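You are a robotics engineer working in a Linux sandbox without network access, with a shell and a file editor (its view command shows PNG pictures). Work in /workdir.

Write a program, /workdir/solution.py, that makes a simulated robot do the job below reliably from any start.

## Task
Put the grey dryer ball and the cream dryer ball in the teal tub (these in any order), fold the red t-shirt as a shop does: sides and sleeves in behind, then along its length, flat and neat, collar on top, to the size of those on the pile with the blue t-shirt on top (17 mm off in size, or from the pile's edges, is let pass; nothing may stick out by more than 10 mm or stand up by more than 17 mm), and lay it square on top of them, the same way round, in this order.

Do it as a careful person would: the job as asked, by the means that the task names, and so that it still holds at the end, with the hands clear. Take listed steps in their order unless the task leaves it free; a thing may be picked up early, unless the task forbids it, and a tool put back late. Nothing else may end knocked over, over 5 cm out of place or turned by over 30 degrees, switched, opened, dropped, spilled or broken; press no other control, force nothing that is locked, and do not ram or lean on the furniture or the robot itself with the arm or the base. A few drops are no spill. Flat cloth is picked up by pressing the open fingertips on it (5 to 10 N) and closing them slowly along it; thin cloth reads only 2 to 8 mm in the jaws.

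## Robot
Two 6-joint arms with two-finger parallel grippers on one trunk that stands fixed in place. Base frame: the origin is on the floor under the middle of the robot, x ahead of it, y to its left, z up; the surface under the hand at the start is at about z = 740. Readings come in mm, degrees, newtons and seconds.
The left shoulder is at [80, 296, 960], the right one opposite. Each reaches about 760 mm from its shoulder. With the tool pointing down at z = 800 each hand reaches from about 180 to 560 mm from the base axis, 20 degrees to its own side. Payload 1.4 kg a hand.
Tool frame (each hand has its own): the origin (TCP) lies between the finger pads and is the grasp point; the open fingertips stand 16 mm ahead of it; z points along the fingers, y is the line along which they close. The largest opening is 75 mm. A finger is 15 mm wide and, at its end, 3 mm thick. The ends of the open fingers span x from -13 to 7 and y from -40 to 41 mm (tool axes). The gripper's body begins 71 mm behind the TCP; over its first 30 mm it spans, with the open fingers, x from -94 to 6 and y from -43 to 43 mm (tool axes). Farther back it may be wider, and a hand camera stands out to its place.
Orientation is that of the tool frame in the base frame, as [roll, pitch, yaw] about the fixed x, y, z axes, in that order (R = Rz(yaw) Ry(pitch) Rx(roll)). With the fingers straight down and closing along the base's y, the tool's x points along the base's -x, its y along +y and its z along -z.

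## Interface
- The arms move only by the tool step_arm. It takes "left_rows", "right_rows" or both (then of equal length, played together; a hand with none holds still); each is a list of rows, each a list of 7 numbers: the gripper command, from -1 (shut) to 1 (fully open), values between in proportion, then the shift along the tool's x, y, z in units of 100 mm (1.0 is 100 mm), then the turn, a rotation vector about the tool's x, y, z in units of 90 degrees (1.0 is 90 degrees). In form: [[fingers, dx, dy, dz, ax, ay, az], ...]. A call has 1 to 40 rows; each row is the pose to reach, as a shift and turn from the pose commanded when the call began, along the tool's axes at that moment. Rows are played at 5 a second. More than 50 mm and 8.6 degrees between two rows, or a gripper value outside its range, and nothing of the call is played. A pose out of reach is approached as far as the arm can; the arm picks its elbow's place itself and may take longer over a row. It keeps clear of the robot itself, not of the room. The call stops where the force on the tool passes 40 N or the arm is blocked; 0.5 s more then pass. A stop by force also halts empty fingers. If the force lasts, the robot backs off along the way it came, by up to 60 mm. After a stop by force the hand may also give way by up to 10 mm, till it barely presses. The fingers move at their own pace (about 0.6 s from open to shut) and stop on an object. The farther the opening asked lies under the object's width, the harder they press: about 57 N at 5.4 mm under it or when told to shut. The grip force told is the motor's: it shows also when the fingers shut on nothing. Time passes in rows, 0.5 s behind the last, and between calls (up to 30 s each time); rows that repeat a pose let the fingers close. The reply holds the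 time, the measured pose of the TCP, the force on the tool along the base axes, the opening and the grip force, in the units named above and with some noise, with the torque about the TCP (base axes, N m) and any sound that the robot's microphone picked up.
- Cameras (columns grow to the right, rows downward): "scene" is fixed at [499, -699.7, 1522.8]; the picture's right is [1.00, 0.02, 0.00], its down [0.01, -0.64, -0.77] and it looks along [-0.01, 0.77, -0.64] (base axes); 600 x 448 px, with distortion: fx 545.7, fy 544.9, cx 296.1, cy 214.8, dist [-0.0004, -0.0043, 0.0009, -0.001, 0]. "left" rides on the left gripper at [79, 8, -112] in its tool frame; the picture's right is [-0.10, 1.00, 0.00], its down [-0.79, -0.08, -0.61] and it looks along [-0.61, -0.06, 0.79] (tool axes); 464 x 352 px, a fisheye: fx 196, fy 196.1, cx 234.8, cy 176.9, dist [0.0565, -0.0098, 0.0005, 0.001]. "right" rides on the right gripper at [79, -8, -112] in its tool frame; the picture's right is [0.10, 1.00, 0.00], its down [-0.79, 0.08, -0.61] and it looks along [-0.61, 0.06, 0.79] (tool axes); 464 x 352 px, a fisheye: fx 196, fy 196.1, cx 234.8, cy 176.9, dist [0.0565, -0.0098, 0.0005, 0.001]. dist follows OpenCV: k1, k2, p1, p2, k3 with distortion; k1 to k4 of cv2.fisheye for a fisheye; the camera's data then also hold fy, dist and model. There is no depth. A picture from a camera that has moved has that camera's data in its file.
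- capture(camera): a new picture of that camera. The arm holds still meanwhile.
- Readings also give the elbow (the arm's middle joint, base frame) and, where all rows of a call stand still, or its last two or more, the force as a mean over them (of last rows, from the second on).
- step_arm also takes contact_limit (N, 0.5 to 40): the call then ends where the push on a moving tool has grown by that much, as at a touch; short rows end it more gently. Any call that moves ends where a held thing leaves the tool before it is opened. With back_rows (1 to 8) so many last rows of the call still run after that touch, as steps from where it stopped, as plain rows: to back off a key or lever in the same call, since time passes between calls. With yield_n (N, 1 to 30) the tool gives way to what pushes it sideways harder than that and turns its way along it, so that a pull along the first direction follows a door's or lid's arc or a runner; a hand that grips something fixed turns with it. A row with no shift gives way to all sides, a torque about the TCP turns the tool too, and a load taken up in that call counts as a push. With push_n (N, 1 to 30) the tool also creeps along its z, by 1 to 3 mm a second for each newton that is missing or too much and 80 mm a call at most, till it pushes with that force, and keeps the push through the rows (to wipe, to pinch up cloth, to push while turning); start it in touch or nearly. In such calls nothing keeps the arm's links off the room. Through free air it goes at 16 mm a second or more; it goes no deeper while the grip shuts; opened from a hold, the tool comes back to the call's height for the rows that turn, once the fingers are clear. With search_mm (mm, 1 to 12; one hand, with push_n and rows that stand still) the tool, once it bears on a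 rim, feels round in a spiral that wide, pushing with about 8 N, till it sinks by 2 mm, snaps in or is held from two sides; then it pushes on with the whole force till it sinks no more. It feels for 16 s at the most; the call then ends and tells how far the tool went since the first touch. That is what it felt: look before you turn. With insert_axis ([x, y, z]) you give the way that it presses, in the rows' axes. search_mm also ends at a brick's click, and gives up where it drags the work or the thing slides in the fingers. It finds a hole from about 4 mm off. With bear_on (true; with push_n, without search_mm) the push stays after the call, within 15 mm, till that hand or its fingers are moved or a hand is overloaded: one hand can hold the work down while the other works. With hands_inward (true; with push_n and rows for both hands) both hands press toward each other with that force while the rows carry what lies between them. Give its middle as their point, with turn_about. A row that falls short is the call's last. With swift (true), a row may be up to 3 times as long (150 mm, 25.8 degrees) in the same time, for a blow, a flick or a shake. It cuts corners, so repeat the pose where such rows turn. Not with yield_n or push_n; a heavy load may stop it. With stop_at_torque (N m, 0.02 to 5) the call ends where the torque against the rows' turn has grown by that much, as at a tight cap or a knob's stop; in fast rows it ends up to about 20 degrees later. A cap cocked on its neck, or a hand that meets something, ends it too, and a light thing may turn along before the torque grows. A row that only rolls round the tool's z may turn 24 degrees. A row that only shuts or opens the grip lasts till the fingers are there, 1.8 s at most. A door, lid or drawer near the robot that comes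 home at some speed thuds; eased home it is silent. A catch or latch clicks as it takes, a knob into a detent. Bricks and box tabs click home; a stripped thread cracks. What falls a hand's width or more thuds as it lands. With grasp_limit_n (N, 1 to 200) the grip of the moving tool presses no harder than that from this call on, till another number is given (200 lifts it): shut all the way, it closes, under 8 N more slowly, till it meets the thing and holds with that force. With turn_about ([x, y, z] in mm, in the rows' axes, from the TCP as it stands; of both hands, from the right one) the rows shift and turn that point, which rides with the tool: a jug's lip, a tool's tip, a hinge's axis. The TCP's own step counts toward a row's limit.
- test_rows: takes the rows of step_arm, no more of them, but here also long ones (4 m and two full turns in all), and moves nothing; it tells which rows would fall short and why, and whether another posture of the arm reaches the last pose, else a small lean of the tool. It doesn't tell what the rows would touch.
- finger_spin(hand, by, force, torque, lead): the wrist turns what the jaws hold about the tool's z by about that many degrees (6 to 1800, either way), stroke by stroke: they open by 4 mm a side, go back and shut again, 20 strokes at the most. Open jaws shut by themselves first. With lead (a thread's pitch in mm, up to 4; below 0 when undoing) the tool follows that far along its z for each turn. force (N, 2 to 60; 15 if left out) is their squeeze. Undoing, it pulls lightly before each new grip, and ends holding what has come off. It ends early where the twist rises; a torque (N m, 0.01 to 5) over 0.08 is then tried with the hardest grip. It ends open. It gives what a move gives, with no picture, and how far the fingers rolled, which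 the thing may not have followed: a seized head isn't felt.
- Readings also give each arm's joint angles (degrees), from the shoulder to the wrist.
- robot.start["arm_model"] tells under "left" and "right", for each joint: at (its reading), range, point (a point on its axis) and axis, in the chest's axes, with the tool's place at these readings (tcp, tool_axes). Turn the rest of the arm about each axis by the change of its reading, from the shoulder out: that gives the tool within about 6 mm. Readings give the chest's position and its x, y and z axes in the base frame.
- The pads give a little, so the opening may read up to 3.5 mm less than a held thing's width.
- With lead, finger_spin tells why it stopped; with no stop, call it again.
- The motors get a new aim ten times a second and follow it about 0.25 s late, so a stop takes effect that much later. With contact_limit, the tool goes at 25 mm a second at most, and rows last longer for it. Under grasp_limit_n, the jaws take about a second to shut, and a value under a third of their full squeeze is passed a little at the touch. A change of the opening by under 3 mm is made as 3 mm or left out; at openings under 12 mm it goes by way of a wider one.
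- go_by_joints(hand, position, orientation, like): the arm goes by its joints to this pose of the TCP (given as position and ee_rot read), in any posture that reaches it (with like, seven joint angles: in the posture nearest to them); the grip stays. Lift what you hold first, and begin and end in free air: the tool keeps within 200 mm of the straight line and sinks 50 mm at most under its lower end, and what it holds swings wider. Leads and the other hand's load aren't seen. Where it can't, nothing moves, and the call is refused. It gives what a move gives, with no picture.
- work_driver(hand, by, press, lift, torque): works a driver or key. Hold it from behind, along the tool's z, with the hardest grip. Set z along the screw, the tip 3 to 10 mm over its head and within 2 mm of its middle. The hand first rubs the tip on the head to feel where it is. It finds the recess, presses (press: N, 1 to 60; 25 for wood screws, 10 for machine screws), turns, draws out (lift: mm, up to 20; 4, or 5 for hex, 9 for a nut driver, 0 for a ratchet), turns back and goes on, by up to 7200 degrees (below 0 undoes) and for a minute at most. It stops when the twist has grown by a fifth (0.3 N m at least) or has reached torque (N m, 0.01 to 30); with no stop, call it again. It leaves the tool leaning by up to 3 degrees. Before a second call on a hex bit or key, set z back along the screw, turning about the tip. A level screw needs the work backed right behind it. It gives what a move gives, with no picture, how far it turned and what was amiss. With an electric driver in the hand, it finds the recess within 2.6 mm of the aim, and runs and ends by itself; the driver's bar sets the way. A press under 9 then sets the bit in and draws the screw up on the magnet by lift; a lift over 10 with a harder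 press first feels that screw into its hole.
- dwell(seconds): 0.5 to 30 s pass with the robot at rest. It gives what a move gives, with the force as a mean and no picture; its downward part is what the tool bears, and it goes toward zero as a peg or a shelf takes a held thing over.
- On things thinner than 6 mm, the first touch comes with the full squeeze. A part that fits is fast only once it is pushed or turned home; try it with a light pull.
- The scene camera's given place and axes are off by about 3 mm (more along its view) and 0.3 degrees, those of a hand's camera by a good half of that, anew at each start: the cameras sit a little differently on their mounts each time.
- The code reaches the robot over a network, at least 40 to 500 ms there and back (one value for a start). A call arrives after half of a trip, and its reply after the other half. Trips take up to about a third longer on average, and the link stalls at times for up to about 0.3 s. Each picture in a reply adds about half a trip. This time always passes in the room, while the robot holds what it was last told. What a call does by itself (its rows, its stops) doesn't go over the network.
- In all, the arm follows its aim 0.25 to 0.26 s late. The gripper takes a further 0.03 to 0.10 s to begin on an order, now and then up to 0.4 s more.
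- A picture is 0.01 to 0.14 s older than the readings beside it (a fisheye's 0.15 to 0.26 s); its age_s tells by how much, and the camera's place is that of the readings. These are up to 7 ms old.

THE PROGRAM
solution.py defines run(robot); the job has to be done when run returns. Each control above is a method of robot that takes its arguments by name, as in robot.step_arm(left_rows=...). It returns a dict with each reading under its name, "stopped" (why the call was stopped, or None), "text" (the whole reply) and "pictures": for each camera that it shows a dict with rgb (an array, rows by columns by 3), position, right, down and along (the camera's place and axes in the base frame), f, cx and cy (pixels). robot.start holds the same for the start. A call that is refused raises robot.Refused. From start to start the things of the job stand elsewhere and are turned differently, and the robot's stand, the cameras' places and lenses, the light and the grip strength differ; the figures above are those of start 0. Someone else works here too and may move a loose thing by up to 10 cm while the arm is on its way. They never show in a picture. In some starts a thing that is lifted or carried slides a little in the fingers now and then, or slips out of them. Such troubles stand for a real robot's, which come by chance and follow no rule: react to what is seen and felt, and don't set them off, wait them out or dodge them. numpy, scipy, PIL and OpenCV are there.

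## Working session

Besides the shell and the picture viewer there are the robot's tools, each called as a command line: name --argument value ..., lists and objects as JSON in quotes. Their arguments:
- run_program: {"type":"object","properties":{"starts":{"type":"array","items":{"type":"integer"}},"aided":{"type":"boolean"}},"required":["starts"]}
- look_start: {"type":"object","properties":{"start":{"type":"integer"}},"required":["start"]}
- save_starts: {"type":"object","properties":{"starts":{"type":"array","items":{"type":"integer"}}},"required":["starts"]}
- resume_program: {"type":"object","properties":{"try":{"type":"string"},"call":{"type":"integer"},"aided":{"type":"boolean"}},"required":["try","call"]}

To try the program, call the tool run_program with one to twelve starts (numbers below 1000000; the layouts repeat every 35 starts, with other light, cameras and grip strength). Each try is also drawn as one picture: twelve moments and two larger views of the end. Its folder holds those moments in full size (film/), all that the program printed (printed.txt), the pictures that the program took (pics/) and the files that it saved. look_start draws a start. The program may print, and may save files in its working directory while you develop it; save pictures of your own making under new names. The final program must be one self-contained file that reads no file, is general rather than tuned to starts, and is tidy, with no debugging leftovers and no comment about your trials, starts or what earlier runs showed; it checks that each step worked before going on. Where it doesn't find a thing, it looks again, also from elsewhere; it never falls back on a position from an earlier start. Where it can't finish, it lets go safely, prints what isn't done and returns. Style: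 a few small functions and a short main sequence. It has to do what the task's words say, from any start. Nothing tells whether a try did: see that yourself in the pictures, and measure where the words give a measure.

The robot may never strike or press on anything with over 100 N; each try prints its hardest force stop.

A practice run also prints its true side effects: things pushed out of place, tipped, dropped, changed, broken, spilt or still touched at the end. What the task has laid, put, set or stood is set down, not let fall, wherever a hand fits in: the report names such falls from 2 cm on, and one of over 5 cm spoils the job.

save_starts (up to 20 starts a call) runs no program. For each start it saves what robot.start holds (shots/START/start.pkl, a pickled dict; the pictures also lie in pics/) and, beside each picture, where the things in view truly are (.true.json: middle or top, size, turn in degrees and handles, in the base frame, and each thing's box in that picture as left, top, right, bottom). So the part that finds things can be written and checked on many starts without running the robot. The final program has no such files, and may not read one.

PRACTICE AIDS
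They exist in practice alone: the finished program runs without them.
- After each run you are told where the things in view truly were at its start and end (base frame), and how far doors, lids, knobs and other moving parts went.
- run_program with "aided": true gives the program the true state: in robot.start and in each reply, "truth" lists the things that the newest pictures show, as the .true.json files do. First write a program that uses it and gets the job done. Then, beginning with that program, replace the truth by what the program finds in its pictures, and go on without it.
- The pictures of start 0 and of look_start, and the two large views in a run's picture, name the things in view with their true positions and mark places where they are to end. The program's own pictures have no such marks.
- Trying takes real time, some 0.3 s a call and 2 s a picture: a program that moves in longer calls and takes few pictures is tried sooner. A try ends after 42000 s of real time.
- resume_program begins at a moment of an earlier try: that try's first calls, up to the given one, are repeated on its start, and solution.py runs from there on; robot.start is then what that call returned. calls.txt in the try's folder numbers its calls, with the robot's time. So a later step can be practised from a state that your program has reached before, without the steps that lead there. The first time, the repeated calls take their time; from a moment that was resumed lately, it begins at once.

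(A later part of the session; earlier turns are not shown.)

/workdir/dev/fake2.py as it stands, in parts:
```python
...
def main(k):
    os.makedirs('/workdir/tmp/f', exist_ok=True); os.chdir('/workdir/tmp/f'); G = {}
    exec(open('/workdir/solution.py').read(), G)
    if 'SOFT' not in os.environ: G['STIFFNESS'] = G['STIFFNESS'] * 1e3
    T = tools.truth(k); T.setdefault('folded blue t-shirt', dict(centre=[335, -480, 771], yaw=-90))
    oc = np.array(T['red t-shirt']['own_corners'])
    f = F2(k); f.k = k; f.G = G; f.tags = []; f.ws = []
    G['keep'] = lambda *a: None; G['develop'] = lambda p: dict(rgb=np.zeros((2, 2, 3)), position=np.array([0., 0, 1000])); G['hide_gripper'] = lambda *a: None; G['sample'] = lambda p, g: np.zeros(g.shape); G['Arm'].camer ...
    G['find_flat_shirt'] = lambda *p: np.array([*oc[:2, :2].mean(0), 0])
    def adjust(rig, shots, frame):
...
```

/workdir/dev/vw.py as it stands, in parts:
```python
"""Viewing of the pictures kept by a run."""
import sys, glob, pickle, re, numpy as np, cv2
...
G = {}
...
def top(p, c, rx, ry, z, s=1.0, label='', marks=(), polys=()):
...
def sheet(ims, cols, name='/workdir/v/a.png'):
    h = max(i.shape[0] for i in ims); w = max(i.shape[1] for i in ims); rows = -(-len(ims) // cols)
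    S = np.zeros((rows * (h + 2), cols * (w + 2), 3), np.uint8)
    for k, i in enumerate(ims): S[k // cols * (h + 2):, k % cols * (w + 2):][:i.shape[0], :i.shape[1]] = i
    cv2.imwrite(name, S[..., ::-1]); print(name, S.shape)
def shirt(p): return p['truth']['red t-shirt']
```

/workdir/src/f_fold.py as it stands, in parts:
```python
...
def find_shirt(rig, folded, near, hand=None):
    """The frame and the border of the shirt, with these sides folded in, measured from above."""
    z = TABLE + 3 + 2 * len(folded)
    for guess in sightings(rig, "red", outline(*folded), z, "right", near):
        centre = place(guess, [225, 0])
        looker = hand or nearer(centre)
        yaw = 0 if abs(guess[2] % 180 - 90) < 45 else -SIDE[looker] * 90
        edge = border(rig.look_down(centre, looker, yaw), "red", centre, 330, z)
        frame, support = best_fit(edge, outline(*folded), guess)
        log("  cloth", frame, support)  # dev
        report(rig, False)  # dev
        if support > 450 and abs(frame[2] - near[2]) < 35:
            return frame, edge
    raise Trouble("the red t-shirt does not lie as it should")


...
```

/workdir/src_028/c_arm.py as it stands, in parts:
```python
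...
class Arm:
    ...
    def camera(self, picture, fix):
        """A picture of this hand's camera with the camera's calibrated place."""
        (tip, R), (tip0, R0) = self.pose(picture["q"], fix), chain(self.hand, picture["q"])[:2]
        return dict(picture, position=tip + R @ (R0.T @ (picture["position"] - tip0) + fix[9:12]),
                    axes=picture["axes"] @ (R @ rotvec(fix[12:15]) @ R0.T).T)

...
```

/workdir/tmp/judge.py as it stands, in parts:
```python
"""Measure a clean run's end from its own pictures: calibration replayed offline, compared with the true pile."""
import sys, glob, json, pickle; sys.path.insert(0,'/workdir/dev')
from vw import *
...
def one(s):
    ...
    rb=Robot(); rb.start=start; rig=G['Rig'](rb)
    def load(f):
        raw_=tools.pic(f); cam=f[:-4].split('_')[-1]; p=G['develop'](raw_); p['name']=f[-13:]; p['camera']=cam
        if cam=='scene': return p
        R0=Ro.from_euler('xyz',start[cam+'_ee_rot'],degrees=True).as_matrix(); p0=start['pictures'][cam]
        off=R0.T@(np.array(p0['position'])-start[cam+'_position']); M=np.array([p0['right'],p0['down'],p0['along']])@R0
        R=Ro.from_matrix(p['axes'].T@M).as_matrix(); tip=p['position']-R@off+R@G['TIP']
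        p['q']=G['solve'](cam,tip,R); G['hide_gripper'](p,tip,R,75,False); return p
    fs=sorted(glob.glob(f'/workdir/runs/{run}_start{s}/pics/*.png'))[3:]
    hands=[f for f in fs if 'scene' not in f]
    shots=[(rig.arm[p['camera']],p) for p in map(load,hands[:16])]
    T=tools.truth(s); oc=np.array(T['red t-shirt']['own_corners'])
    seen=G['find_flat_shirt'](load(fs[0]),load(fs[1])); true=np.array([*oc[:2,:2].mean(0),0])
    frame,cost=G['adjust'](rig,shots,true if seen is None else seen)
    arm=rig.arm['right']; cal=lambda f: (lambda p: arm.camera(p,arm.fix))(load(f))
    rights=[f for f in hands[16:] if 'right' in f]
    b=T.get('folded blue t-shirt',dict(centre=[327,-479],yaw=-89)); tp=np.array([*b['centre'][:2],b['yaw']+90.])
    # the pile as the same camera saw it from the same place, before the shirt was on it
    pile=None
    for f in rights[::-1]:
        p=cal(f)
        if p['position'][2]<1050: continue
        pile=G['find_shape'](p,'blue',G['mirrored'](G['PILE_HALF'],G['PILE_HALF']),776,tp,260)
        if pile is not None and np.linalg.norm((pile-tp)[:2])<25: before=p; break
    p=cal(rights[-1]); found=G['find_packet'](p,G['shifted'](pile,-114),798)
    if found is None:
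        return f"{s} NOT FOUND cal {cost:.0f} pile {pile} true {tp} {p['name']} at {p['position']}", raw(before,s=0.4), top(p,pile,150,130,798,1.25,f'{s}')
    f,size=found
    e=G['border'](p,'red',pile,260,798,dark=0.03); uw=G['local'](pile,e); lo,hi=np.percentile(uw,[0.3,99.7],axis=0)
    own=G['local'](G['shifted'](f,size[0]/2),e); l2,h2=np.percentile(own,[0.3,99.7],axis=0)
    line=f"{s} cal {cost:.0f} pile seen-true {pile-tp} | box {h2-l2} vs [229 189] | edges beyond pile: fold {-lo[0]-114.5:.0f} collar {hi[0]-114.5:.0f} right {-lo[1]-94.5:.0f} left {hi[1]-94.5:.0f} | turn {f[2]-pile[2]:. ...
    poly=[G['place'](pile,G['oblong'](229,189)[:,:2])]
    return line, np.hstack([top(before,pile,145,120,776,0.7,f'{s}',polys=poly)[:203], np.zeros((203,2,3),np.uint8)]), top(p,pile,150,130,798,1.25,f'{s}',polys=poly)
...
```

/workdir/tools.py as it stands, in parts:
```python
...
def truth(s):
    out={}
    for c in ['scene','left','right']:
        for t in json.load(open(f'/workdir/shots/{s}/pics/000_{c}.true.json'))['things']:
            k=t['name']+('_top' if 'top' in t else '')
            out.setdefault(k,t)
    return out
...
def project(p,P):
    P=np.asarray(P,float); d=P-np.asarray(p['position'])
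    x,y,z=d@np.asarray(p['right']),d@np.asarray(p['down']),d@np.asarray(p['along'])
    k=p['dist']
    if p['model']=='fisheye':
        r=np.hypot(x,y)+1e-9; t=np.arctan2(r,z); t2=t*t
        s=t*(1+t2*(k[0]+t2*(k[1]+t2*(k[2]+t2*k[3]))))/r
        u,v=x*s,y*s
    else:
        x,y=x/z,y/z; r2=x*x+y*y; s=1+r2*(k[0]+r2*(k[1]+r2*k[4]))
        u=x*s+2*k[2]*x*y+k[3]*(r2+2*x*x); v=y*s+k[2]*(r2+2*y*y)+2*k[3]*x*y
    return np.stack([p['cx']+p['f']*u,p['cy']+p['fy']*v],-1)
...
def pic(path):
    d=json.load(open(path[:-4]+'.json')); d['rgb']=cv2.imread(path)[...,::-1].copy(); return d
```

View /workdir/v/a.png

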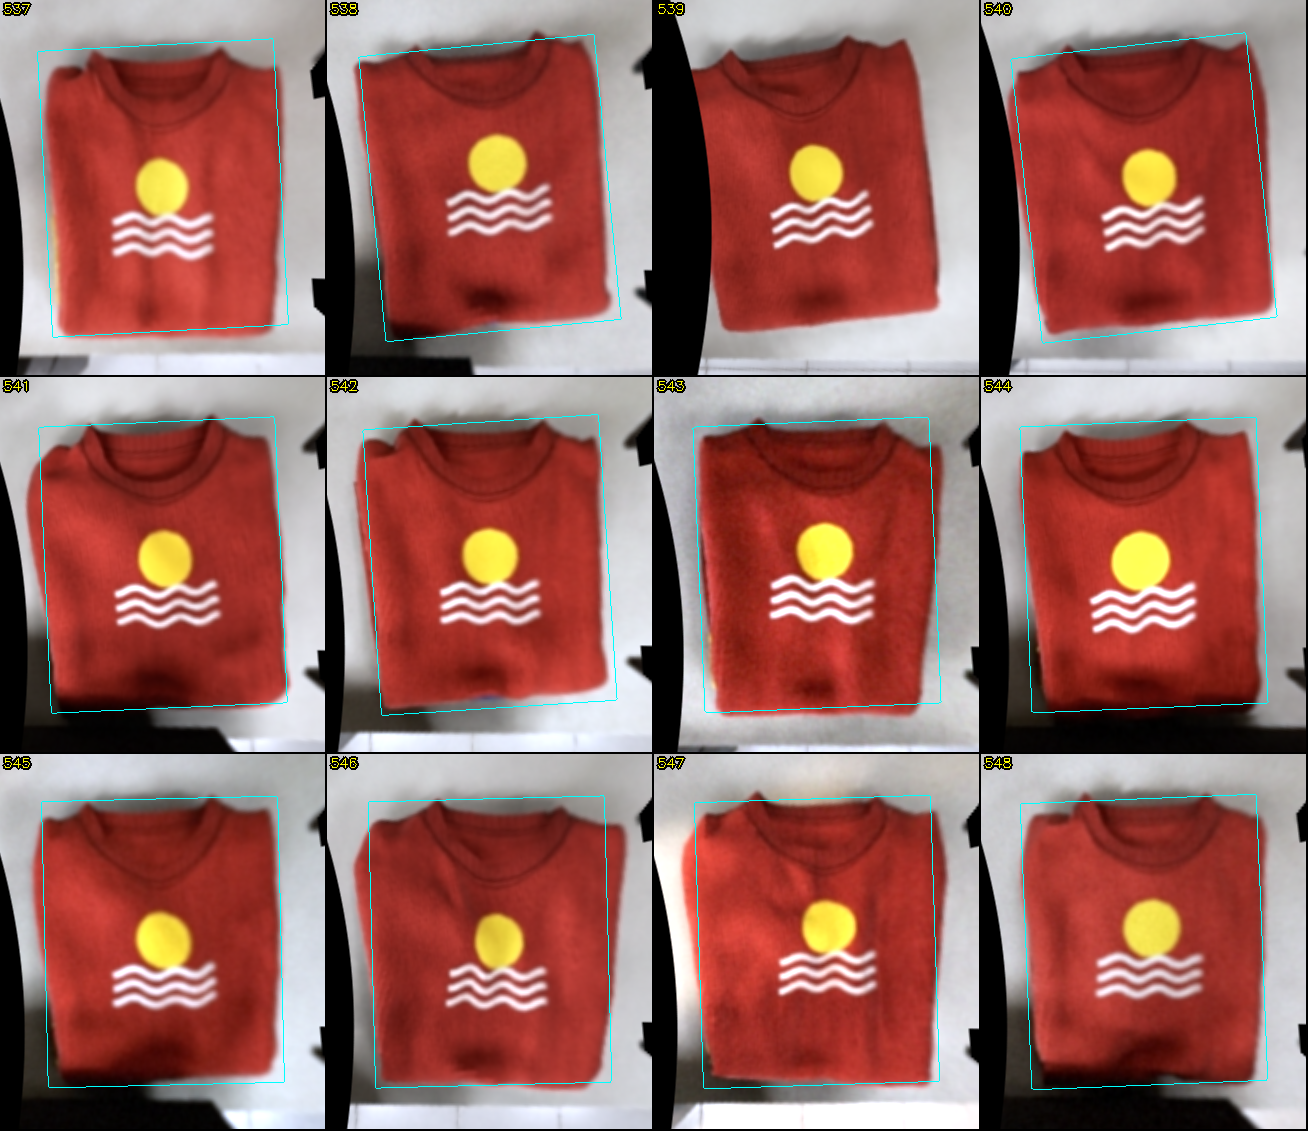

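```bash
cd /workdir && cat > tmp/replay.py <<'E'
"""Pictures of a clean run with the calibration replayed offline (cached)."""
import sys, os, glob, json, pickle; sys.path.insert(0,'/workdir/dev')
from vw import *
import tools
from scipy.spatial.transform import Rotation as Ro
def replay(run,s):
    start=tools.load(s)
    class Robot: pass
    rb=Robot(); rb.start=start; rig=G['Rig'](rb)
    def load(f):
        raw_=tools.pic(f); cam=f[:-4].split('_')[-1]; p=G['develop'](raw_); p['name']=os.path.basename(f); p['camera']=cam
        if cam=='scene': return p
        R0=Ro.from_euler('xyz',start[cam+'_ee_rot'],degrees=True).as_matrix(); p0=start['pictures'][cam]
        off=R0.T@(np.array(p0['position'])-start[cam+'_position']); M=np.array([p0['right'],p0['down'],p0['along']])@R0
        R=Ro.from_matrix(p['axes'].T@M).as_matrix(); tip=p['position']-R@off+R@G['TIP']
        p['q']=G['solve'](cam,tip,R); p['tip']=tip; G['hide_gripper'](p,tip,R,75,False); return p
    fs=sorted(glob.glob(f'/workdir/runs/{run}_start{s}/pics/*.png'))[3:]
    hands=[f for f in fs if 'scene' not in f]; cache=f'/workdir/tmp/fix_{run}_{s}.pkl'
    if not os.path.exists(cache):
        shots=[(rig.arm[p['camera']],p) for p in map(load,hands[:16])]
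        oc=np.array(tools.truth(s)['red t-shirt']['own_corners'])
        seen=G['find_flat_shirt'](load(fs[0]),load(fs[1]))
        G['adjust'](rig,shots,np.array([*oc[:2,:2].mean(0),0]) if seen is None else seen)
        pickle.dump({h:a.fix for h,a in rig.arm.items()},open(cache,'wb'))
    fix=pickle.load(open(cache,'rb'))
    return [rig.arm[p['camera']].camera(p,fix[p['camera']]) for p in map(load,hands[16:])]
E
cat > tmp/w1.py <<'E'
import sys; sys.path.insert(0,'/workdir/tmp')
from replay import *
ims=[]
for s in map(int,sys.argv[2].split(',')):
    P=replay(sys.argv[1],s); row=[]
    for p in P:
        if p['tip'][2]<900: continue
        e=G['border'](p,'red',(450,0),480,746)
        if len(e)<200: continue
        for yaw in (0,180):
            f,sup=G['best_fit'](e,G['outline'](1,-1),np.array([230 if yaw==0 else 670,0,yaw],float))
            if sup>800 and abs(f[2]-yaw)<20:
                u,w=G['local'](f,e).T
                prof=[(np.percentile(w[(abs(u-c)<12)&(w>0)],90) if ((abs(u-c)<12)&(w>40)).sum()>3 else np.nan, -np.percentile(w[(abs(u-c)<12)&(w<0)],10) if ((abs(u-c)<12)&(w<-40)).sum()>3 else np.nan) for c in (30,120,220,280,330,370,400)]
                print(s,p['name'],f.round(),sup,np.round(np.sum(prof,1)))
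                row.append(top(p,G['place'](f,[225,0]),250,130,746,0.8,f"{s} {p['name']}",polys=[G['place'](f,G['outline'](1,-1)[:,:2])])); break
    pk=[p for p in P if p['camera']=='right' and 900<p['tip'][2]<940][-2:]
    for p in pk:
        e=G['border'](p,'red',p['tip'],300,756); c=np.median(e[:,:2],0); f=G['find_packet'](p,np.array([c[0]-110,c[1],0]),756)
        if f: print('   packet',f[0].round(),f[1].round()); row.append(top(p,G['place'](f[0],[110,0]),166,125,756,1.2,p['name']))
    ims.append(np.hstack([np.pad(r,((0,400-len(r)),(0,0),(0,0))) if len(r)<400 else r[:400] for r in row[-5:]]))
sheet(ims,1)
E
export OMP_NUM_THREADS=1 OPENBLAS_NUM_THREADS=1; python tmp/w1.py 028 546,547,544
```

```text
546 144_right.png [233.  78.  -2.] 942 [ nan 182. 186.  nan 188. 189. 188.]
546 151_right.png [238. -38.   3.] 1020 [178. 183. 186.  nan 188. 189. 188.]
   packet [418. -21.   7.] [215. 204.]
   packet [ 474. -482.    4.] [212. 198.]
547 135_right.png [232.  83.  -3.] 924 [ nan 179. 182.  nan 184. 186. 186.]
547 142_right.png [239. -31.   3.] 1008 [173. 181. 184.  nan 186. 189. 187.]
547 160_left.png [671.   8. 185.] 842 [176. 182. 186. 185. 190.  nan  nan]
   packet [420. -14.   8.] [217. 198.]
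   packet [ 474. -426.    2.] [220. 202.]
544 141_left.png [230. -85.   3.] 934 [ nan 181. 177.  nan 180. 182. 182.]
544 148_left.png [238.  71.  -2.] 1094 [173. 175. 177. 177. 179. 183. 182.]
544 165_right.png [677.  19. 179.] 872 [175. 179. 177. 179. 184.  nan  nan]
   packet [417.  34.  -4.] [219. 180.]
   packet [ 440. -287.    2.] [219. 178.]
/workdir/v/a.png (1206, 1226, 3)
```

```bash
cd /workdir; ls; cat clean.sh build.sh; cat src/f_fold*; cat src/g_run*
```

```text
__pycache__
build.sh
calan.py
calan2.py
calfit.pkl
clean.sh
dev
fr.py
kin.py
log.txt
old
outline.py
pics
res.sh
runs
shots
solution.py
src
src_010
src_011
src_012
src_013
src_014
src_015
src_016
src_017
src_019
src_020
src_021
src_022
src_026
src_027
src_028
start0
tmp
tools.py
v
#!/bin/sh
cd /workdir/src && cat head.py a_geo.py b_see.py c_arm.py d_cal.py e_ball.py f_fold.py g_run.py | grep -v '# dev$' > ../${1:-solution.py}
#!/bin/sh
cd /workdir/src && cat 0_dev.py 1_var.py a_geo.py b_see.py c_arm.py d_cal.py e_ball.py f_fold.py g_run.py > ../solution.py


# ---------------------------------------------------------------- handling cloth

def find_shirt(rig, folded, near, hand=None):
    """The frame and the border of the shirt, with these sides folded in, measured from above."""
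    z = TABLE + 3 + 2 * len(folded)
    for guess in sightings(rig, "red", outline(*folded), z, "right", near):
        centre = place(guess, [225, 0])
        looker = hand or nearer(centre)
        yaw = 0 if abs(guess[2] % 180 - 90) < 45 else -SIDE[looker] * 90
        edge = border(rig.look_down(centre, looker, yaw), "red", centre, 330, z)
        frame, support = best_fit(edge, outline(*folded), guess)
        log("  cloth", frame, support)  # dev
        report(rig, False)  # dev
        if support > 450 and abs(frame[2] - near[2]) < 35:
            return frame, edge
    raise Trouble("the red t-shirt does not lie as it should")


def measure_packet(rig, near, floor=TABLE, leeway=70):
    """The frame and the size of the folded shirt, measured from above."""
    for guess in sightings(rig, "red", oblong(*PILE) + [PILE[0] / 2, 0, 0, 0], floor + 16, "right", near):
        centre = place(guess, [110, 0])
        yaw = -90 if radius("right", centre) > 480 or floor > TABLE else 90
        for ahead in (30, -5):
            picture = rig.look_down(centre + ahead * heading(yaw), "right", yaw, z=floor + 180)
            found = find_packet(picture, np.array([*guess[:2], near[2]]), floor + 16)
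            report(rig, False)  # dev
            if found and abs(found[1] - PILE).max() < leeway:
                return found
    raise Trouble("the folded shirt has not the size of those on the pile")


def slide(rig, frames, presses, force, floor=TABLE):
    """Press open fingertips on the cloth and slide it through a row of frames.

    presses: hand -> (place in the frame, yaw of the hand in the frame, its least lean)."""
    steps, paths = [frames[0]], {}
    for a, b in zip(frames, frames[1:]):
        n = int(max(np.linalg.norm((b - a)[:2]) / 26, abs(b[2] - a[2]) / 7.5)) + 1
        steps += [a + (b - a) * (i + 1) / n for i in range(n)]
    for hand, (uw, yaw, lean) in presses.items():
        places = np.array([place(frame, uw, floor + 3) for frame in steps])
        ways = np.diff(places, axis=0, prepend=places[:1])
        path = [(p, rig.arm[hand].reaching(p + (25 if lean else 60) * UP, frame[2] + yaw, least=lean), 75,
                 force * (0.35 * way / (np.linalg.norm(way) + 2) - UP)) for p, way, frame in zip(places, ways, steps)]
        (p, R, *_), (q, S, *_) = path[0], path[-1]
        before, after = (at + [0, SIDE[hand] * np.clip(60 - SIDE[hand] * at[1], 0, 70) * (len(presses) - 1), 72] for at in (p, q))
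        paths[hand] = [(before, R, 75), (p + 42 * UP, R, 75), (p + 18 * UP, R, 75), (p + 5 * UP, R, 75), (p, R, 75, -force / 2 * UP),
                       *path, path[-1], (q, S, 75, -force / 2 * UP), (q + 16 * UP, S, 75), (q + 44 * UP, S, 75), (after, S, 75)]
    rig.park(*(hand for hand in SIDE if hand not in paths))
    rig.gather({hand: path[0][:2] for hand, path in paths.items()}, 75)
    rig.play({hand: path[1:] for hand, path in paths.items()})


def slide_shirt(rig, folded, frame, goal):
    """Slide the shirt to a frame with both hands on the side that leads; returns what find_shirt then sees."""
    way = unit(local(frame, goal))
    lead = 1 if way[1] > 0 else -1
    spots = [[u + 30 * way[0], way[1] * (52 if lead in folded else 110)] for u in (70, 345)][::1 if abs(frame[2]) < 90 else -1]
    halfway = place((frame + goal) / 2, spots[1])
    far = nearer(halfway)
    slide(rig, [frame, goal], {far: (spots[1], bearing(far, halfway) - goal[2], 30),
                               HAND[-SIDE[far]]: (spots[0], 72 * SIDE[far] - goal[2], 30)}, 4.5)
    return find_shirt(rig, folded, goal, far)


def move_shirt(rig, folded, frame, goal):
    """Bring the shirt to a frame, in several goes if need be; returns where it has got to."""
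    for near_enough in (10, 32, 32):
        if np.linalg.norm((goal - frame) * [1, 1, 3]) > near_enough:
            frame = slide_shirt(rig, folded, frame, np.array(goal, float))[0]
    return frame


def tilted(arm, p, outward, upright, tilt, more):
    """An attitude with the outer finger lowered by tilt, and by more as far as the reach and the camera allow."""
    for k in range(tilt + more, -1, -1):
        R = rotvec(heading(outward + 90) * k) @ upright
        if arm.motors(p + 30 * UP, R)[2] > 32 and (k <= tilt or (p + R @ CAMERA)[2] > TABLE + 38):
            break
    return R


def pinch(rig, model, frame, grips, opening, z, force=5.0, hover=45, reach=70, tilt=4, floor=TABLE):
    """Pinch the cloth's edge. grips: hand -> (place on the edge, bearing outward, attitude).

    Returns for each hand where, in the frame, the cloth in its jaws lay; None if the edge is not there."""
    def middle(hand, frame):
        return place(frame, grips[hand][0], floor + 1) + heading(grips[hand][1]) * (6 - opening / 2)

    held = {}
    rig.park(*(hand for hand in SIDE if hand not in grips))
    for attempt, thinnest in enumerate((1.5, 1.5, 1.2, 0.9)):
        Rs = {hand: tilted(rig.arm[hand], middle(hand, frame), *grips[hand][1:], tilt, 3 * attempt)
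              for hand in grips if hand not in held}
        height, push = hover - 14 * len(held), -(force + 1.5 * attempt) * UP
        rig.gather({hand: (middle(hand, frame) + height * UP, R) for hand, R in Rs.items()}, opening)
        frames, paths, spots = {}, {}, {}
        for hand, R in Rs.items():
            edge = border(rig.look(hand), "red", place(frame, grips[hand][0]), reach, z)
            seen, support = fit(edge, model, frame, (45, 30, 18, 10, 6), stiff=1)
            frames[hand] = seen if support > 50 and rig.arm[hand].motors(middle(hand, seen) + 30 * UP, R)[2] > 24 else frame
            log("  local", hand, middle(hand, seen) - middle(hand, frame), support, "tilt", angles(R @ grips[hand][2].T), frames[hand] is seen)  # dev
            if support <= 50 and not held:
                return None
            p = middle(hand, frames[hand])
            paths[hand] = [(p + h * UP, R, opening) for h in (height / 2 + 14, 16, 5)] + [(p, R, opening, push * k) for k in (0.4, 1)]
        rig.play(paths)
        for hand, R in Rs.items():
            p, out = point(rig.arm[hand].tip(), floor + 1), heading(grips[hand][1])
            spots[hand] = local(frames[hand], p - out * opening / 2)
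            paths[hand] = [(p - out * opening / 2 * t, R, opening * (1 - t), push - 2 * out) for t in (0.25, 0.5, 0.75, 1, 1)]
        rig.play(paths)
        held.update({hand: spots[hand] for hand in Rs if rig.arm[hand].width > thinnest})
        log("  held", held)  # dev
        if len(held) == len(grips):
            return held
        rig.play({hand: [(point(rig.arm[hand].tip(), floor + h), R, 0 if hand in held else min(opening, k))
                         for h, k in ((4, 0), (9, 12), (14, 12), (30, 75))] for hand, R in Rs.items()})
    raise Trouble("the cloth could not be pinched")


# ---------------------------------------------------------------- folding the sides in

FOLD_LINE = ([17, 335], [84, 99])   # at the hem and at the sleeve: how far from the middle the hands turn the cloth over


def arch(y, span):
    """The height of a flap's edge, y before its fold line, that lay span from it."""
    return 15 + 0.9 * (span - np.hypot(y, 12) + 12 * abs(y) / span)


def let_go(state, away, rise):
    """Open the jaws, draw them off the cloth's edge and lift them."""
    p, R, _ = state
    path = [(p, R, 24)] * 2 + glide((p, R, 24), p + away + 10 * UP, step=12)
    for way in rise:
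        path += glide(path[-1], path[-1][0] + way, step=30)
    return path


def fold_over(rig, frame, side, model, spots):
    """Pinch a side at these spots (hand -> place on its edge) and lay it over the fold line; False if it is not there."""
    far, out, grips, paths = HAND[side], heading(frame[2] + 91 * side), {}, {}
    for hand, uw in spots.items():
        arm, p = rig.arm[hand], place(frame, uw)
        lean = next((lean for lean in range(-8, -24, -2) if arm.clears_trunk(p, attitude(frame[2], lean))), -24)
        R = arm.reaching(p + 45 * UP, frame[2], spare=12) if hand == far else attitude(frame[2], lean)
        grips[hand] = uw, frame[2] + 90 * side, R
    held = pinch(rig, model, frame, grips, 30, TABLE + 3)
    if not held:
        return False
    spans = {hand: max(10, side * w - np.interp(u, *FOLD_LINE)) for hand, (u, w) in held.items()}
    longest = max(spans.values())
    n = int(longest / 8) + 2
    for hand, span in spans.items():
        start, R0 = point(rig.arm[hand].tip(), TABLE + 1), grips[hand][2]
        end = start - out * 2 * span
        if hand == far:
            R1, pace = rig.arm[far].reaching(end - out * 16 + 45 * UP, frame[2], bearing(far, end), spare=6), 1.7
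            leave = -16 * out, [10 * out + 40 * UP]
        else:       # this hand leans aside and backs away to let the other pass
            R1, pace = rotvec(heading(frame[2]) * 35 * side) @ R0, 3.3
            leave = -20 * out, [50 * UP - 30 * out, [30, 0, 50] - 130 * out]
        paths[hand] = []
        for t in np.arange(1, n + 1) / n:
            y = np.clip(longest * (1 - 2 * t), -span, span)
            paths[hand].append((start + out * (y - span) + UP * arch(y, span), between((0, R0), (0, R1), min(1, pace * t))[1], 0))
            if y == -span:
                break
        paths[hand] += let_go(paths[hand][-1], *leave)
    STATE["side"] = side  # dev
    rig.carry(paths, -1)
    rig.park(HAND[-side])
    return True


def stray_spot(edge, frame, side):
    """Where to take cloth that lies outside a folded side, the sleeve before the hem; None if there is none."""
    u, w = local(frame, edge).T
    for zone, slant in (((200, 480), 0), ((-30, 200), 0.3)):
        stray = (side * w > 112) & (u > zone[0]) & (u < zone[1])
        log("  stray", zone, stray.sum(), np.sort(side * w[(u > zone[0]) & (u < zone[1])])[-12:][:1])  # dev
        if stray.sum() > 12:
            i = np.argmax(np.where(stray, side * w - slant * u, -np.inf))
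            return [max(u[i], 16), w[i]]
    return None


def tuck_in(rig, frame, side, folded):
    """Look whether a side lies folded in, and fold in what of it still lies outside; returns the shirt's frame."""
    for _ in range(5):
        frame, edge = find_shirt(rig, folded, frame, HAND[side])
        spot = stray_spot(edge, frame, side)
        if spot:
            centre = place(frame, [max(spot[0], 100), side * 100])
            edge = border(rig.look_down(centre, nearer(centre), -90 * side), "red", centre, 250, TABLE + 4)
            spot = stray_spot(edge, frame, side)
        if not spot:
            return frame
        fold_over(rig, frame, side, local_border(frame, edge), {HAND[side if spot[0] > 200 else -side]: spot})
    raise Trouble("a side of the shirt does not stay folded in")


def fold_side(rig, frame, goal, side, folded):
    """Slide the shirt to a goal where the hands reach a side, and fold that in by its sleeve's tip and its hem's corner."""
    for _ in range(3):
        frame = move_shirt(rig, folded, frame, goal)
        if fold_over(rig, frame, side, outline(*folded), {HAND[side]: [337, side * 260], HAND[-side]: [16, side * 166.5]}):
            return tuck_in(rig, frame, side, folded + [side])
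        frame = find_shirt(rig, folded, frame)[0]
    raise Trouble("the shirt's edge is not where it was seen")


def fold_sides(rig, frame):
    """Fold both sides in; returns the frame of the strip that is left."""
    frame = find_shirt(rig, [], frame)[0]
    side, x = 1 if frame[1] < 0 else -1, max(234, frame[0] - 40)
    stage("side 1")  # dev
    frame = fold_side(rig, frame, [x, -side * max(62, abs(frame[1]) - 10), 0], side, [])
    stage("side 2")  # dev
    return fold_side(rig, frame, [x, side * 62, 0], -side, [side])


# ---------------------------------------------------------------- folding it along its length

def turn_round(rig, frame, goal, tub, pile):
    """Turn the strip half round about its middle, clear of the tub and the pile, with a hand on each end."""
    y = max(np.arange(-150, 151, 5), key=lambda y: min(room([frame[0] + 220, y], tub, pile), 255) - abs(y - frame[1]) / 1000)
    start, end = shifted(move_shirt(rig, [1, -1], frame, [max(234, frame[0]), y, 0]), 220), shifted(goal, 220)
    stage("turn")  # dev
    way = 1 if start[1] > 0 else -1
    end[2] = 185 * way
    spots = {HAND[way]: [338, way * 32], HAND[-way]: [75, -way * 32]}
    for part in range(3):
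        frames = [shifted(start + (end - start) * [t, max(0, 3 * t - 2), t], -220) for t in np.linspace(part, part + 1, 9) / 3]
        presses = {}
        for hand, uw in sorted(spots.items(), key=lambda spot: -place(frames[4], spot[1])[0]):
            p = place(frames[4], uw)
            presses[hand] = uw, (bearing(hand, p) if p[0] > 390 else -95 * SIDE[hand]) - frames[4][2], 26
        slide(rig, frames, presses, 6)
    return find_shirt(rig, [1, -1], goal, HAND[-way])


def camera_clear(tip, R, tub, pile):
    """Whether a hand's camera stays above the table and what stands on it."""
    camera = tip + R @ CAMERA
    return camera[2] > TABLE + (69 if room(camera, tub, pile) < 28 else 42)


def landing_attitude(arm, p, facing, tub, pile):
    """An attitude for laying a shoulder down at p, with the jaws as nearly square to the fold as the reach allows."""
    for slant in range(40, 19, -4):
        R = arm.reaching(p, facing - SIDE[arm.hand] * slant, least=36)
        if arm.reaches(p, R, 4) and R[2, 2] < -0.74 and camera_clear(p, R, tub, pile):
            break
    log("  slant", arm.hand, slant, np.degrees(np.arccos(-R[2, 2])).round())  # dev
    return R


def roll_over(rig, strip, edge, tub, pile):
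    """Lift the strip's shoulders, which point at the robot, draw it straight and roll them over onto its hem.

    Returns the folded shirt's frame; or None, with the strip laid flat again, if a shoulder slipped."""
    hem = fit(edge[local(strip, edge)[:, 0] < 210], outline(1, -1), strip, (25, 14, 8))[0]
    facing, grips, paths = strip[2] - 180, {}, {}
    for hand, side in SIDE.items():
        corner, leans = [431, -side * 86], [attitude(facing - side * 116, lean) for lean in (38, 35, 32)]
        R = next((R for R in leans if camera_clear(place(strip, corner), R, tub, pile)), leans[-1])
        grips[hand] = corner, facing + side * 154, R
    held = pinch(rig, outline(1, -1), strip, grips, 30, TABLE + 5, hover=70, tilt=3)
    if not held:
        return None
    back = min(place(strip, uw)[0] for uw in held.values()) - 218
    log("  hem", hem, "strip", strip, "back", back)  # dev
    hem = shifted(hem, back + local(hem, strip)[0])
    ahead = heading(hem[2] - 180)
    for hand, side in SIDE.items():
        (u, w), R0 = held[hand], grips[hand][2]
        start, end = point(rig.arm[hand].tip(), TABLE + 1), place(hem, [413 - u, w - 8 * side])
        first, last = place(strip, [u + back, w - 8 * side], TABLE + 110), end - 45 * ahead + 110 * UP
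        R1 = landing_attitude(rig.arm[hand], end + 12 * ahead + 40 * UP, hem[2] - 180, tub, pile)
        paths[hand] = ([(start + (first - start) * t, R0, 0) for t in (0.12, 0.3, 0.5, 0.7, 0.87, 1)]
                       + [(*between((first, R0), (last, R1), t), 0) for t in np.arange(1, 16) / 15]
                       + [(last + (end + 30 * UP - last) * t, R1, 0) for t in (0.25, 0.5, 0.75, 1)])
    if rig.carry(paths, 0.6) or rig.passed(paths) > 21:
        steps = ((4.8, 0, 23), (9.6, 0, 46), (12, 6, 46), (12, 25, 46), (0, 60, 46))
        rig.play({hand: [(path[-1][0] + on * ahead + up * UP, path[-1][1], opening) for on, up, opening in steps]
                  for hand, path in paths.items()})
        return shifted(hem, 195, 0, -180)
    for hand, path in {hand: path[:rig.passed(paths)] for hand, path in paths.items()}.items():
        paths[hand] = path[:4:-1] + glide(path[:6][-1], point(path[:6][-1][0], TABLE + 15), step=20)
        paths[hand] += let_go(paths[hand][-1], 0 * UP, [60 * UP])
    rig.carry(paths, -1)
    return None


def fold_length(rig, strip, edge_x, tub, pile):
    """Turn the strip so that its collar points at the robot and fold it; returns the folded shirt's frame."""
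    goal = np.array([max(668, edge_x + 412), np.clip(0, pile[1] + 300, tub[1] - 275), 180])
    strip, edge = turn_round(rig, strip, goal, tub, pile)
    for _ in range(3):
        for _ in range(2):
            if not -12 < strip[0] - goal[0] < 32 or abs(strip[1] - goal[1]) > 40 or abs(strip[2] - 180) > 10:
                strip, edge = slide_shirt(rig, [1, -1], strip, goal)
        stage("length")  # dev
        packet = roll_over(rig, strip, edge, tub, pile)
        if packet is not None:
            return measure_packet(rig, packet, leeway=40)[0]
        strip, edge = slide_shirt(rig, [1, -1], find_shirt(rig, [1, -1], shifted(strip, 70))[0], goal)
    raise Trouble("the shirt's shoulders keep slipping")


# ---------------------------------------------------------------- laying it on the pile

# The height of the held fold over the pile by the way left to go: high enough not to drag the pile, low enough not to crease.
DRAW_ARC = ([0, 8, 19, 45, 100, 170], [22, 51, 74, 94, 98, 75])


def offset(packet, goal):
    """How far the folded shirt's middle is from its goal, along and across, and by how much it is turned."""
    return np.array([*local(shifted(goal, 110), shifted(packet, 110)), (packet[2] - goal[2] + 180) % 360 - 180])


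def bring_behind(rig, packet, pile):
    """Slide the folded shirt to just behind the pile; returns its frame and size there, and the pile's frame."""
    for attempt in range(4):
        packet, size = measure_packet(rig, packet)
        pile = find_pile(rig, pile)
        goal = shifted(pile, PILE[0] / 2 + 32)
        log("  OFF", offset(packet, goal))  # dev
        if attempt == 3 or (abs(offset(packet, goal) - [10, 0, 0]) < [24, 12, 5]).all():
            return packet, size, pile
        start, end = shifted(packet, 110), shifted(goal, 110)
        start[2] = end[2] + offset(packet, goal)[2]
        beside = min(local(end, start)[1], 225)
        slide(rig, [start] + [shifted(end, 0, beside)] * bool(beside > 60) + [end], {"right": ([0, 0], 0, 0)}, 6)
        packet = goal


def trailing(picture, goal, u, size):
    """How far to the left of its goal the collar end of the shirt trails while it is drawn by its fold, now at u."""
    u, w, _, across = local_border(goal, border(picture, "red", place(goal, [u + 170, 0]), 170, TABLE + 8)).T
    side = w[(across > 0.8) & (w > 25) & (u > u.max(initial=0) - 60)]
    log("  trailing", np.median(side) - size[1] / 2 if len(side) else None, len(side))  # dev
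    return np.median(side) - size[1] / 2 if len(side) > 15 else 0


def draw_onto(rig, packet, size, pile, goal):
    """Take the middle of the fold and draw the shirt over the pile's far edge to its goal; returns about where it is left."""
    hand, opening, floor = "right", 36, PILE_TOP if gap(packet, pile, PILE) < 0 else TABLE
    R = rig.arm[hand].reaching(place(packet, [opening - 7, 0], floor + 45), packet[2] - 90, packet[2], least=6)
    held = pinch(rig, oblong(*size) + [size[0] / 2, 0, 0, 0], packet, {hand: ([0, 7.5], packet[2] + 180, R)},
                 opening, floor + 14, 5.5, reach=130, tilt=0, floor=floor)
    if not held:
        return packet
    end, w = max(held[hand][0] - 3, 194 - goal[0]), held[hand][1] - 3
    length, lean = local(goal, rig.arm[hand].tip())[0] - end, np.clip(0.7 * (place(goal, [end, 0])[0] - 240), -32, 0)
    trails, aside = [], 0
    for leg in np.split(np.minimum.accumulate([length - 10, length - 25, length - 55, 135, 100, 45, 19, 8, 0]).clip(0), [2, 4, 6]):
        path = [rig.at(hand)]
        for left in leg:
            z = min(np.interp(length - left, [10, 25, 55], [28, 75, 98]), np.interp(left, *DRAW_ARC))
            p = place(goal, [end + left, w + aside * min(1, left / 50)], PILE_TOP + z)
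            tilt = np.interp(left, [19, 135, length - 25, length - 10], [lean, lean / 3, 6, 12]) if length > 160 else lean
            R = rig.arm[hand].reaching(p, goal[2] - 90, goal[2], least=int(tilt)) if tilt > 0 else attitude(goal[2] - 90, tilt, goal[2])
            pull = heading(goal[2] + 180) * min(1, (length - left) / 200)
            path += [(*step, pull) for step in glide(path[-1], p, R, step=28)]
        if not rig.carry({hand: path[1:]}, 0.6):
            break
        if left > 110:
            trails.append(trailing(rig.look(hand), goal, end + left, size))
            report(rig, False)  # dev
            aside = np.clip(-0.7 * trails[0] - 0.65 * trails[-1], -36, 36)
            log("  aside", aside)  # dev
    p, R, _ = rig.at(hand)
    rig.play({hand: [(p - R[:, 2] * out + up * UP, R, 28) for out, up in ((0, 3), (0, 6), (20, 8), (45, 25))]})
    return shifted(goal, local(goal, p)[0] - end)


def nudge(rig, p, way, yaw, twist, opening, force):
    """Press the fingertips on the shirt on the pile at p and move them along a way, going by the arm's readings."""
    arm, push = rig.arm["right"], -force * UP
    R = arm.upright(p + 60 * UP, yaw, 250)
    rig.travel("right", p + 70 * UP, R, opening)
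    rig.play({"right": [(p + h * UP, R, opening) for h in (42, 18)] + [(p, R, opening, push * k) for k in (0.5, 1, 1)]})
    target, R = arm.tip() + way, turn("z", twist) @ R
    log("  nudge", p, way, twist)  # dev
    for _ in range(6):
        if np.linalg.norm((target - arm.tip())[:2]) > 1.5:
            p = p + point(target - arm.tip(), 0)
            rig.play({"right": [(p, R, opening, push)] * 2})
    p = point(arm.tip(), p[2])
    rig.play({"right": [(p, R, opening, push), (p, R, opening, push / 2)] + [(p + h * UP, R, opening) for h in (12, 35, 70)]})


def square_up(rig, packet, goal):
    """Pat the shirt's fold flat, and nudge whichever end lies off its goal; returns its frame and size."""
    for w in (-55, 55):
        nudge(rig, place(packet, [40, w], PILE_TOP + 8), 0 * UP, packet[2] - 90, 0, 40, 6)
        rig.look("right"); report(rig, False)  # dev
    for attempt in range(4):
        packet, size = measure_packet(rig, goal, PILE_TOP)
        log("  OFF", offset(packet, goal))  # dev
        front, back = (place(goal, [u, 0]) - place(packet, [u, 0]) for u in (0, size[0]))
        if attempt == 3 or max(np.linalg.norm(front), np.linalg.norm(back)) < 10:
            return packet, size
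        u = 60 if np.linalg.norm(front) > np.linalg.norm(back) else 125
        way = place(goal, [u, 0]) - place(packet, [u, 0])
        nudge(rig, place(packet, [u, 0], PILE_TOP + 8), way + 5 * unit(way), packet[2] - 90, -offset(packet, goal)[2], 75, 3.5)


def lay_on_pile(rig, packet, pile):
    """Get the folded shirt onto the pile and slide it square."""
    for attempt in range(4):
        if attempt == 0 or gap(packet, pile, PILE) > -20:
            packet, size, pile = bring_behind(rig, packet, pile)
        goal = shifted(pile, max(-3 - size[0] / 2, TRUNK + 15 - pile[0] + abs(heading(pile[2])[1]) * size[1] / 2))
        log("  PILE", pile, "goal", goal)  # dev
        stage("draw")  # dev
        packet = measure_packet(rig, draw_onto(rig, packet, size, pile, goal), PILE_TOP)[0]
        log("  OFF", offset(packet, goal))  # dev
        if offset(packet, goal)[0] < 40:
            break
    else:
        raise Trouble("the folded shirt could not be drawn onto the pile")
    stage("square")  # dev
    packet, size = square_up(rig, packet, goal)
    rig.travel("right", *rig.arm["right"].reachable(place(pile, [70, 240], 790), attitude(-45, 45)), 75); rig.look("right")  # dev
    report(rig, False)  # dev
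    size = size + [10, 5]       # the fitted oblong leaves out the collar's tips and the bulges of the sides
    if (abs(offset(packet, goal)) > [17, 17, 8]).any() or abs(size - PILE).max() > 17:
        raise Trouble("the folded shirt does not match the pile's edges")


# ---------------------------------------------------------------- the job

def withdraw(rig):
    """Set down and let go whatever a hand still holds, and move both hands clear."""
    for hand, arm in rig.arm.items():
        if arm.opening < 10:
            rig.go(hand, point(arm.aim[0], TABLE + 8), step=10, contact_limit=8)
            p, R, _ = rig.at(hand)
            rig.play({hand: [(p, R, 60)] * 3 + [(p + 40 * UP, R, 60)]}, grasp_limit_n=200)
    for _ in range(2):      # one hand may be in the other's way at first
        rig.park(*SIDE)


def run(robot):
    rig = Rig(robot)
    to_do = ["the dryer balls in the tub", "the shirt's sides folded in",
             "the shirt folded along its length", "the shirt square on the pile"]
    try:
        shirt = calibrate(rig)
        pile = find_pile(rig)
        choose(shirt, pile, rig)  # dev
        tub = stow_balls(rig, shirt, pile)
        to_do.pop(0)
        stage("flat")  # dev
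        strip = fold_sides(rig, shirt)
        to_do.pop(0)
        stage("centre")  # dev
        packet = fold_length(rig, strip, shirt[0], tub, pile)
        to_do.pop(0)
        stage("behind")  # dev
        lay_on_pile(rig, packet, pile)
        stage("end")  # dev
    except (Trouble, robot.Refused) as trouble:
        print(f"Stopped because {trouble}. Not done: {'; '.join(to_do)}.")
        log("TROUBLE", trouble)  # dev
    withdraw(rig)
    report(rig)  # dev
```

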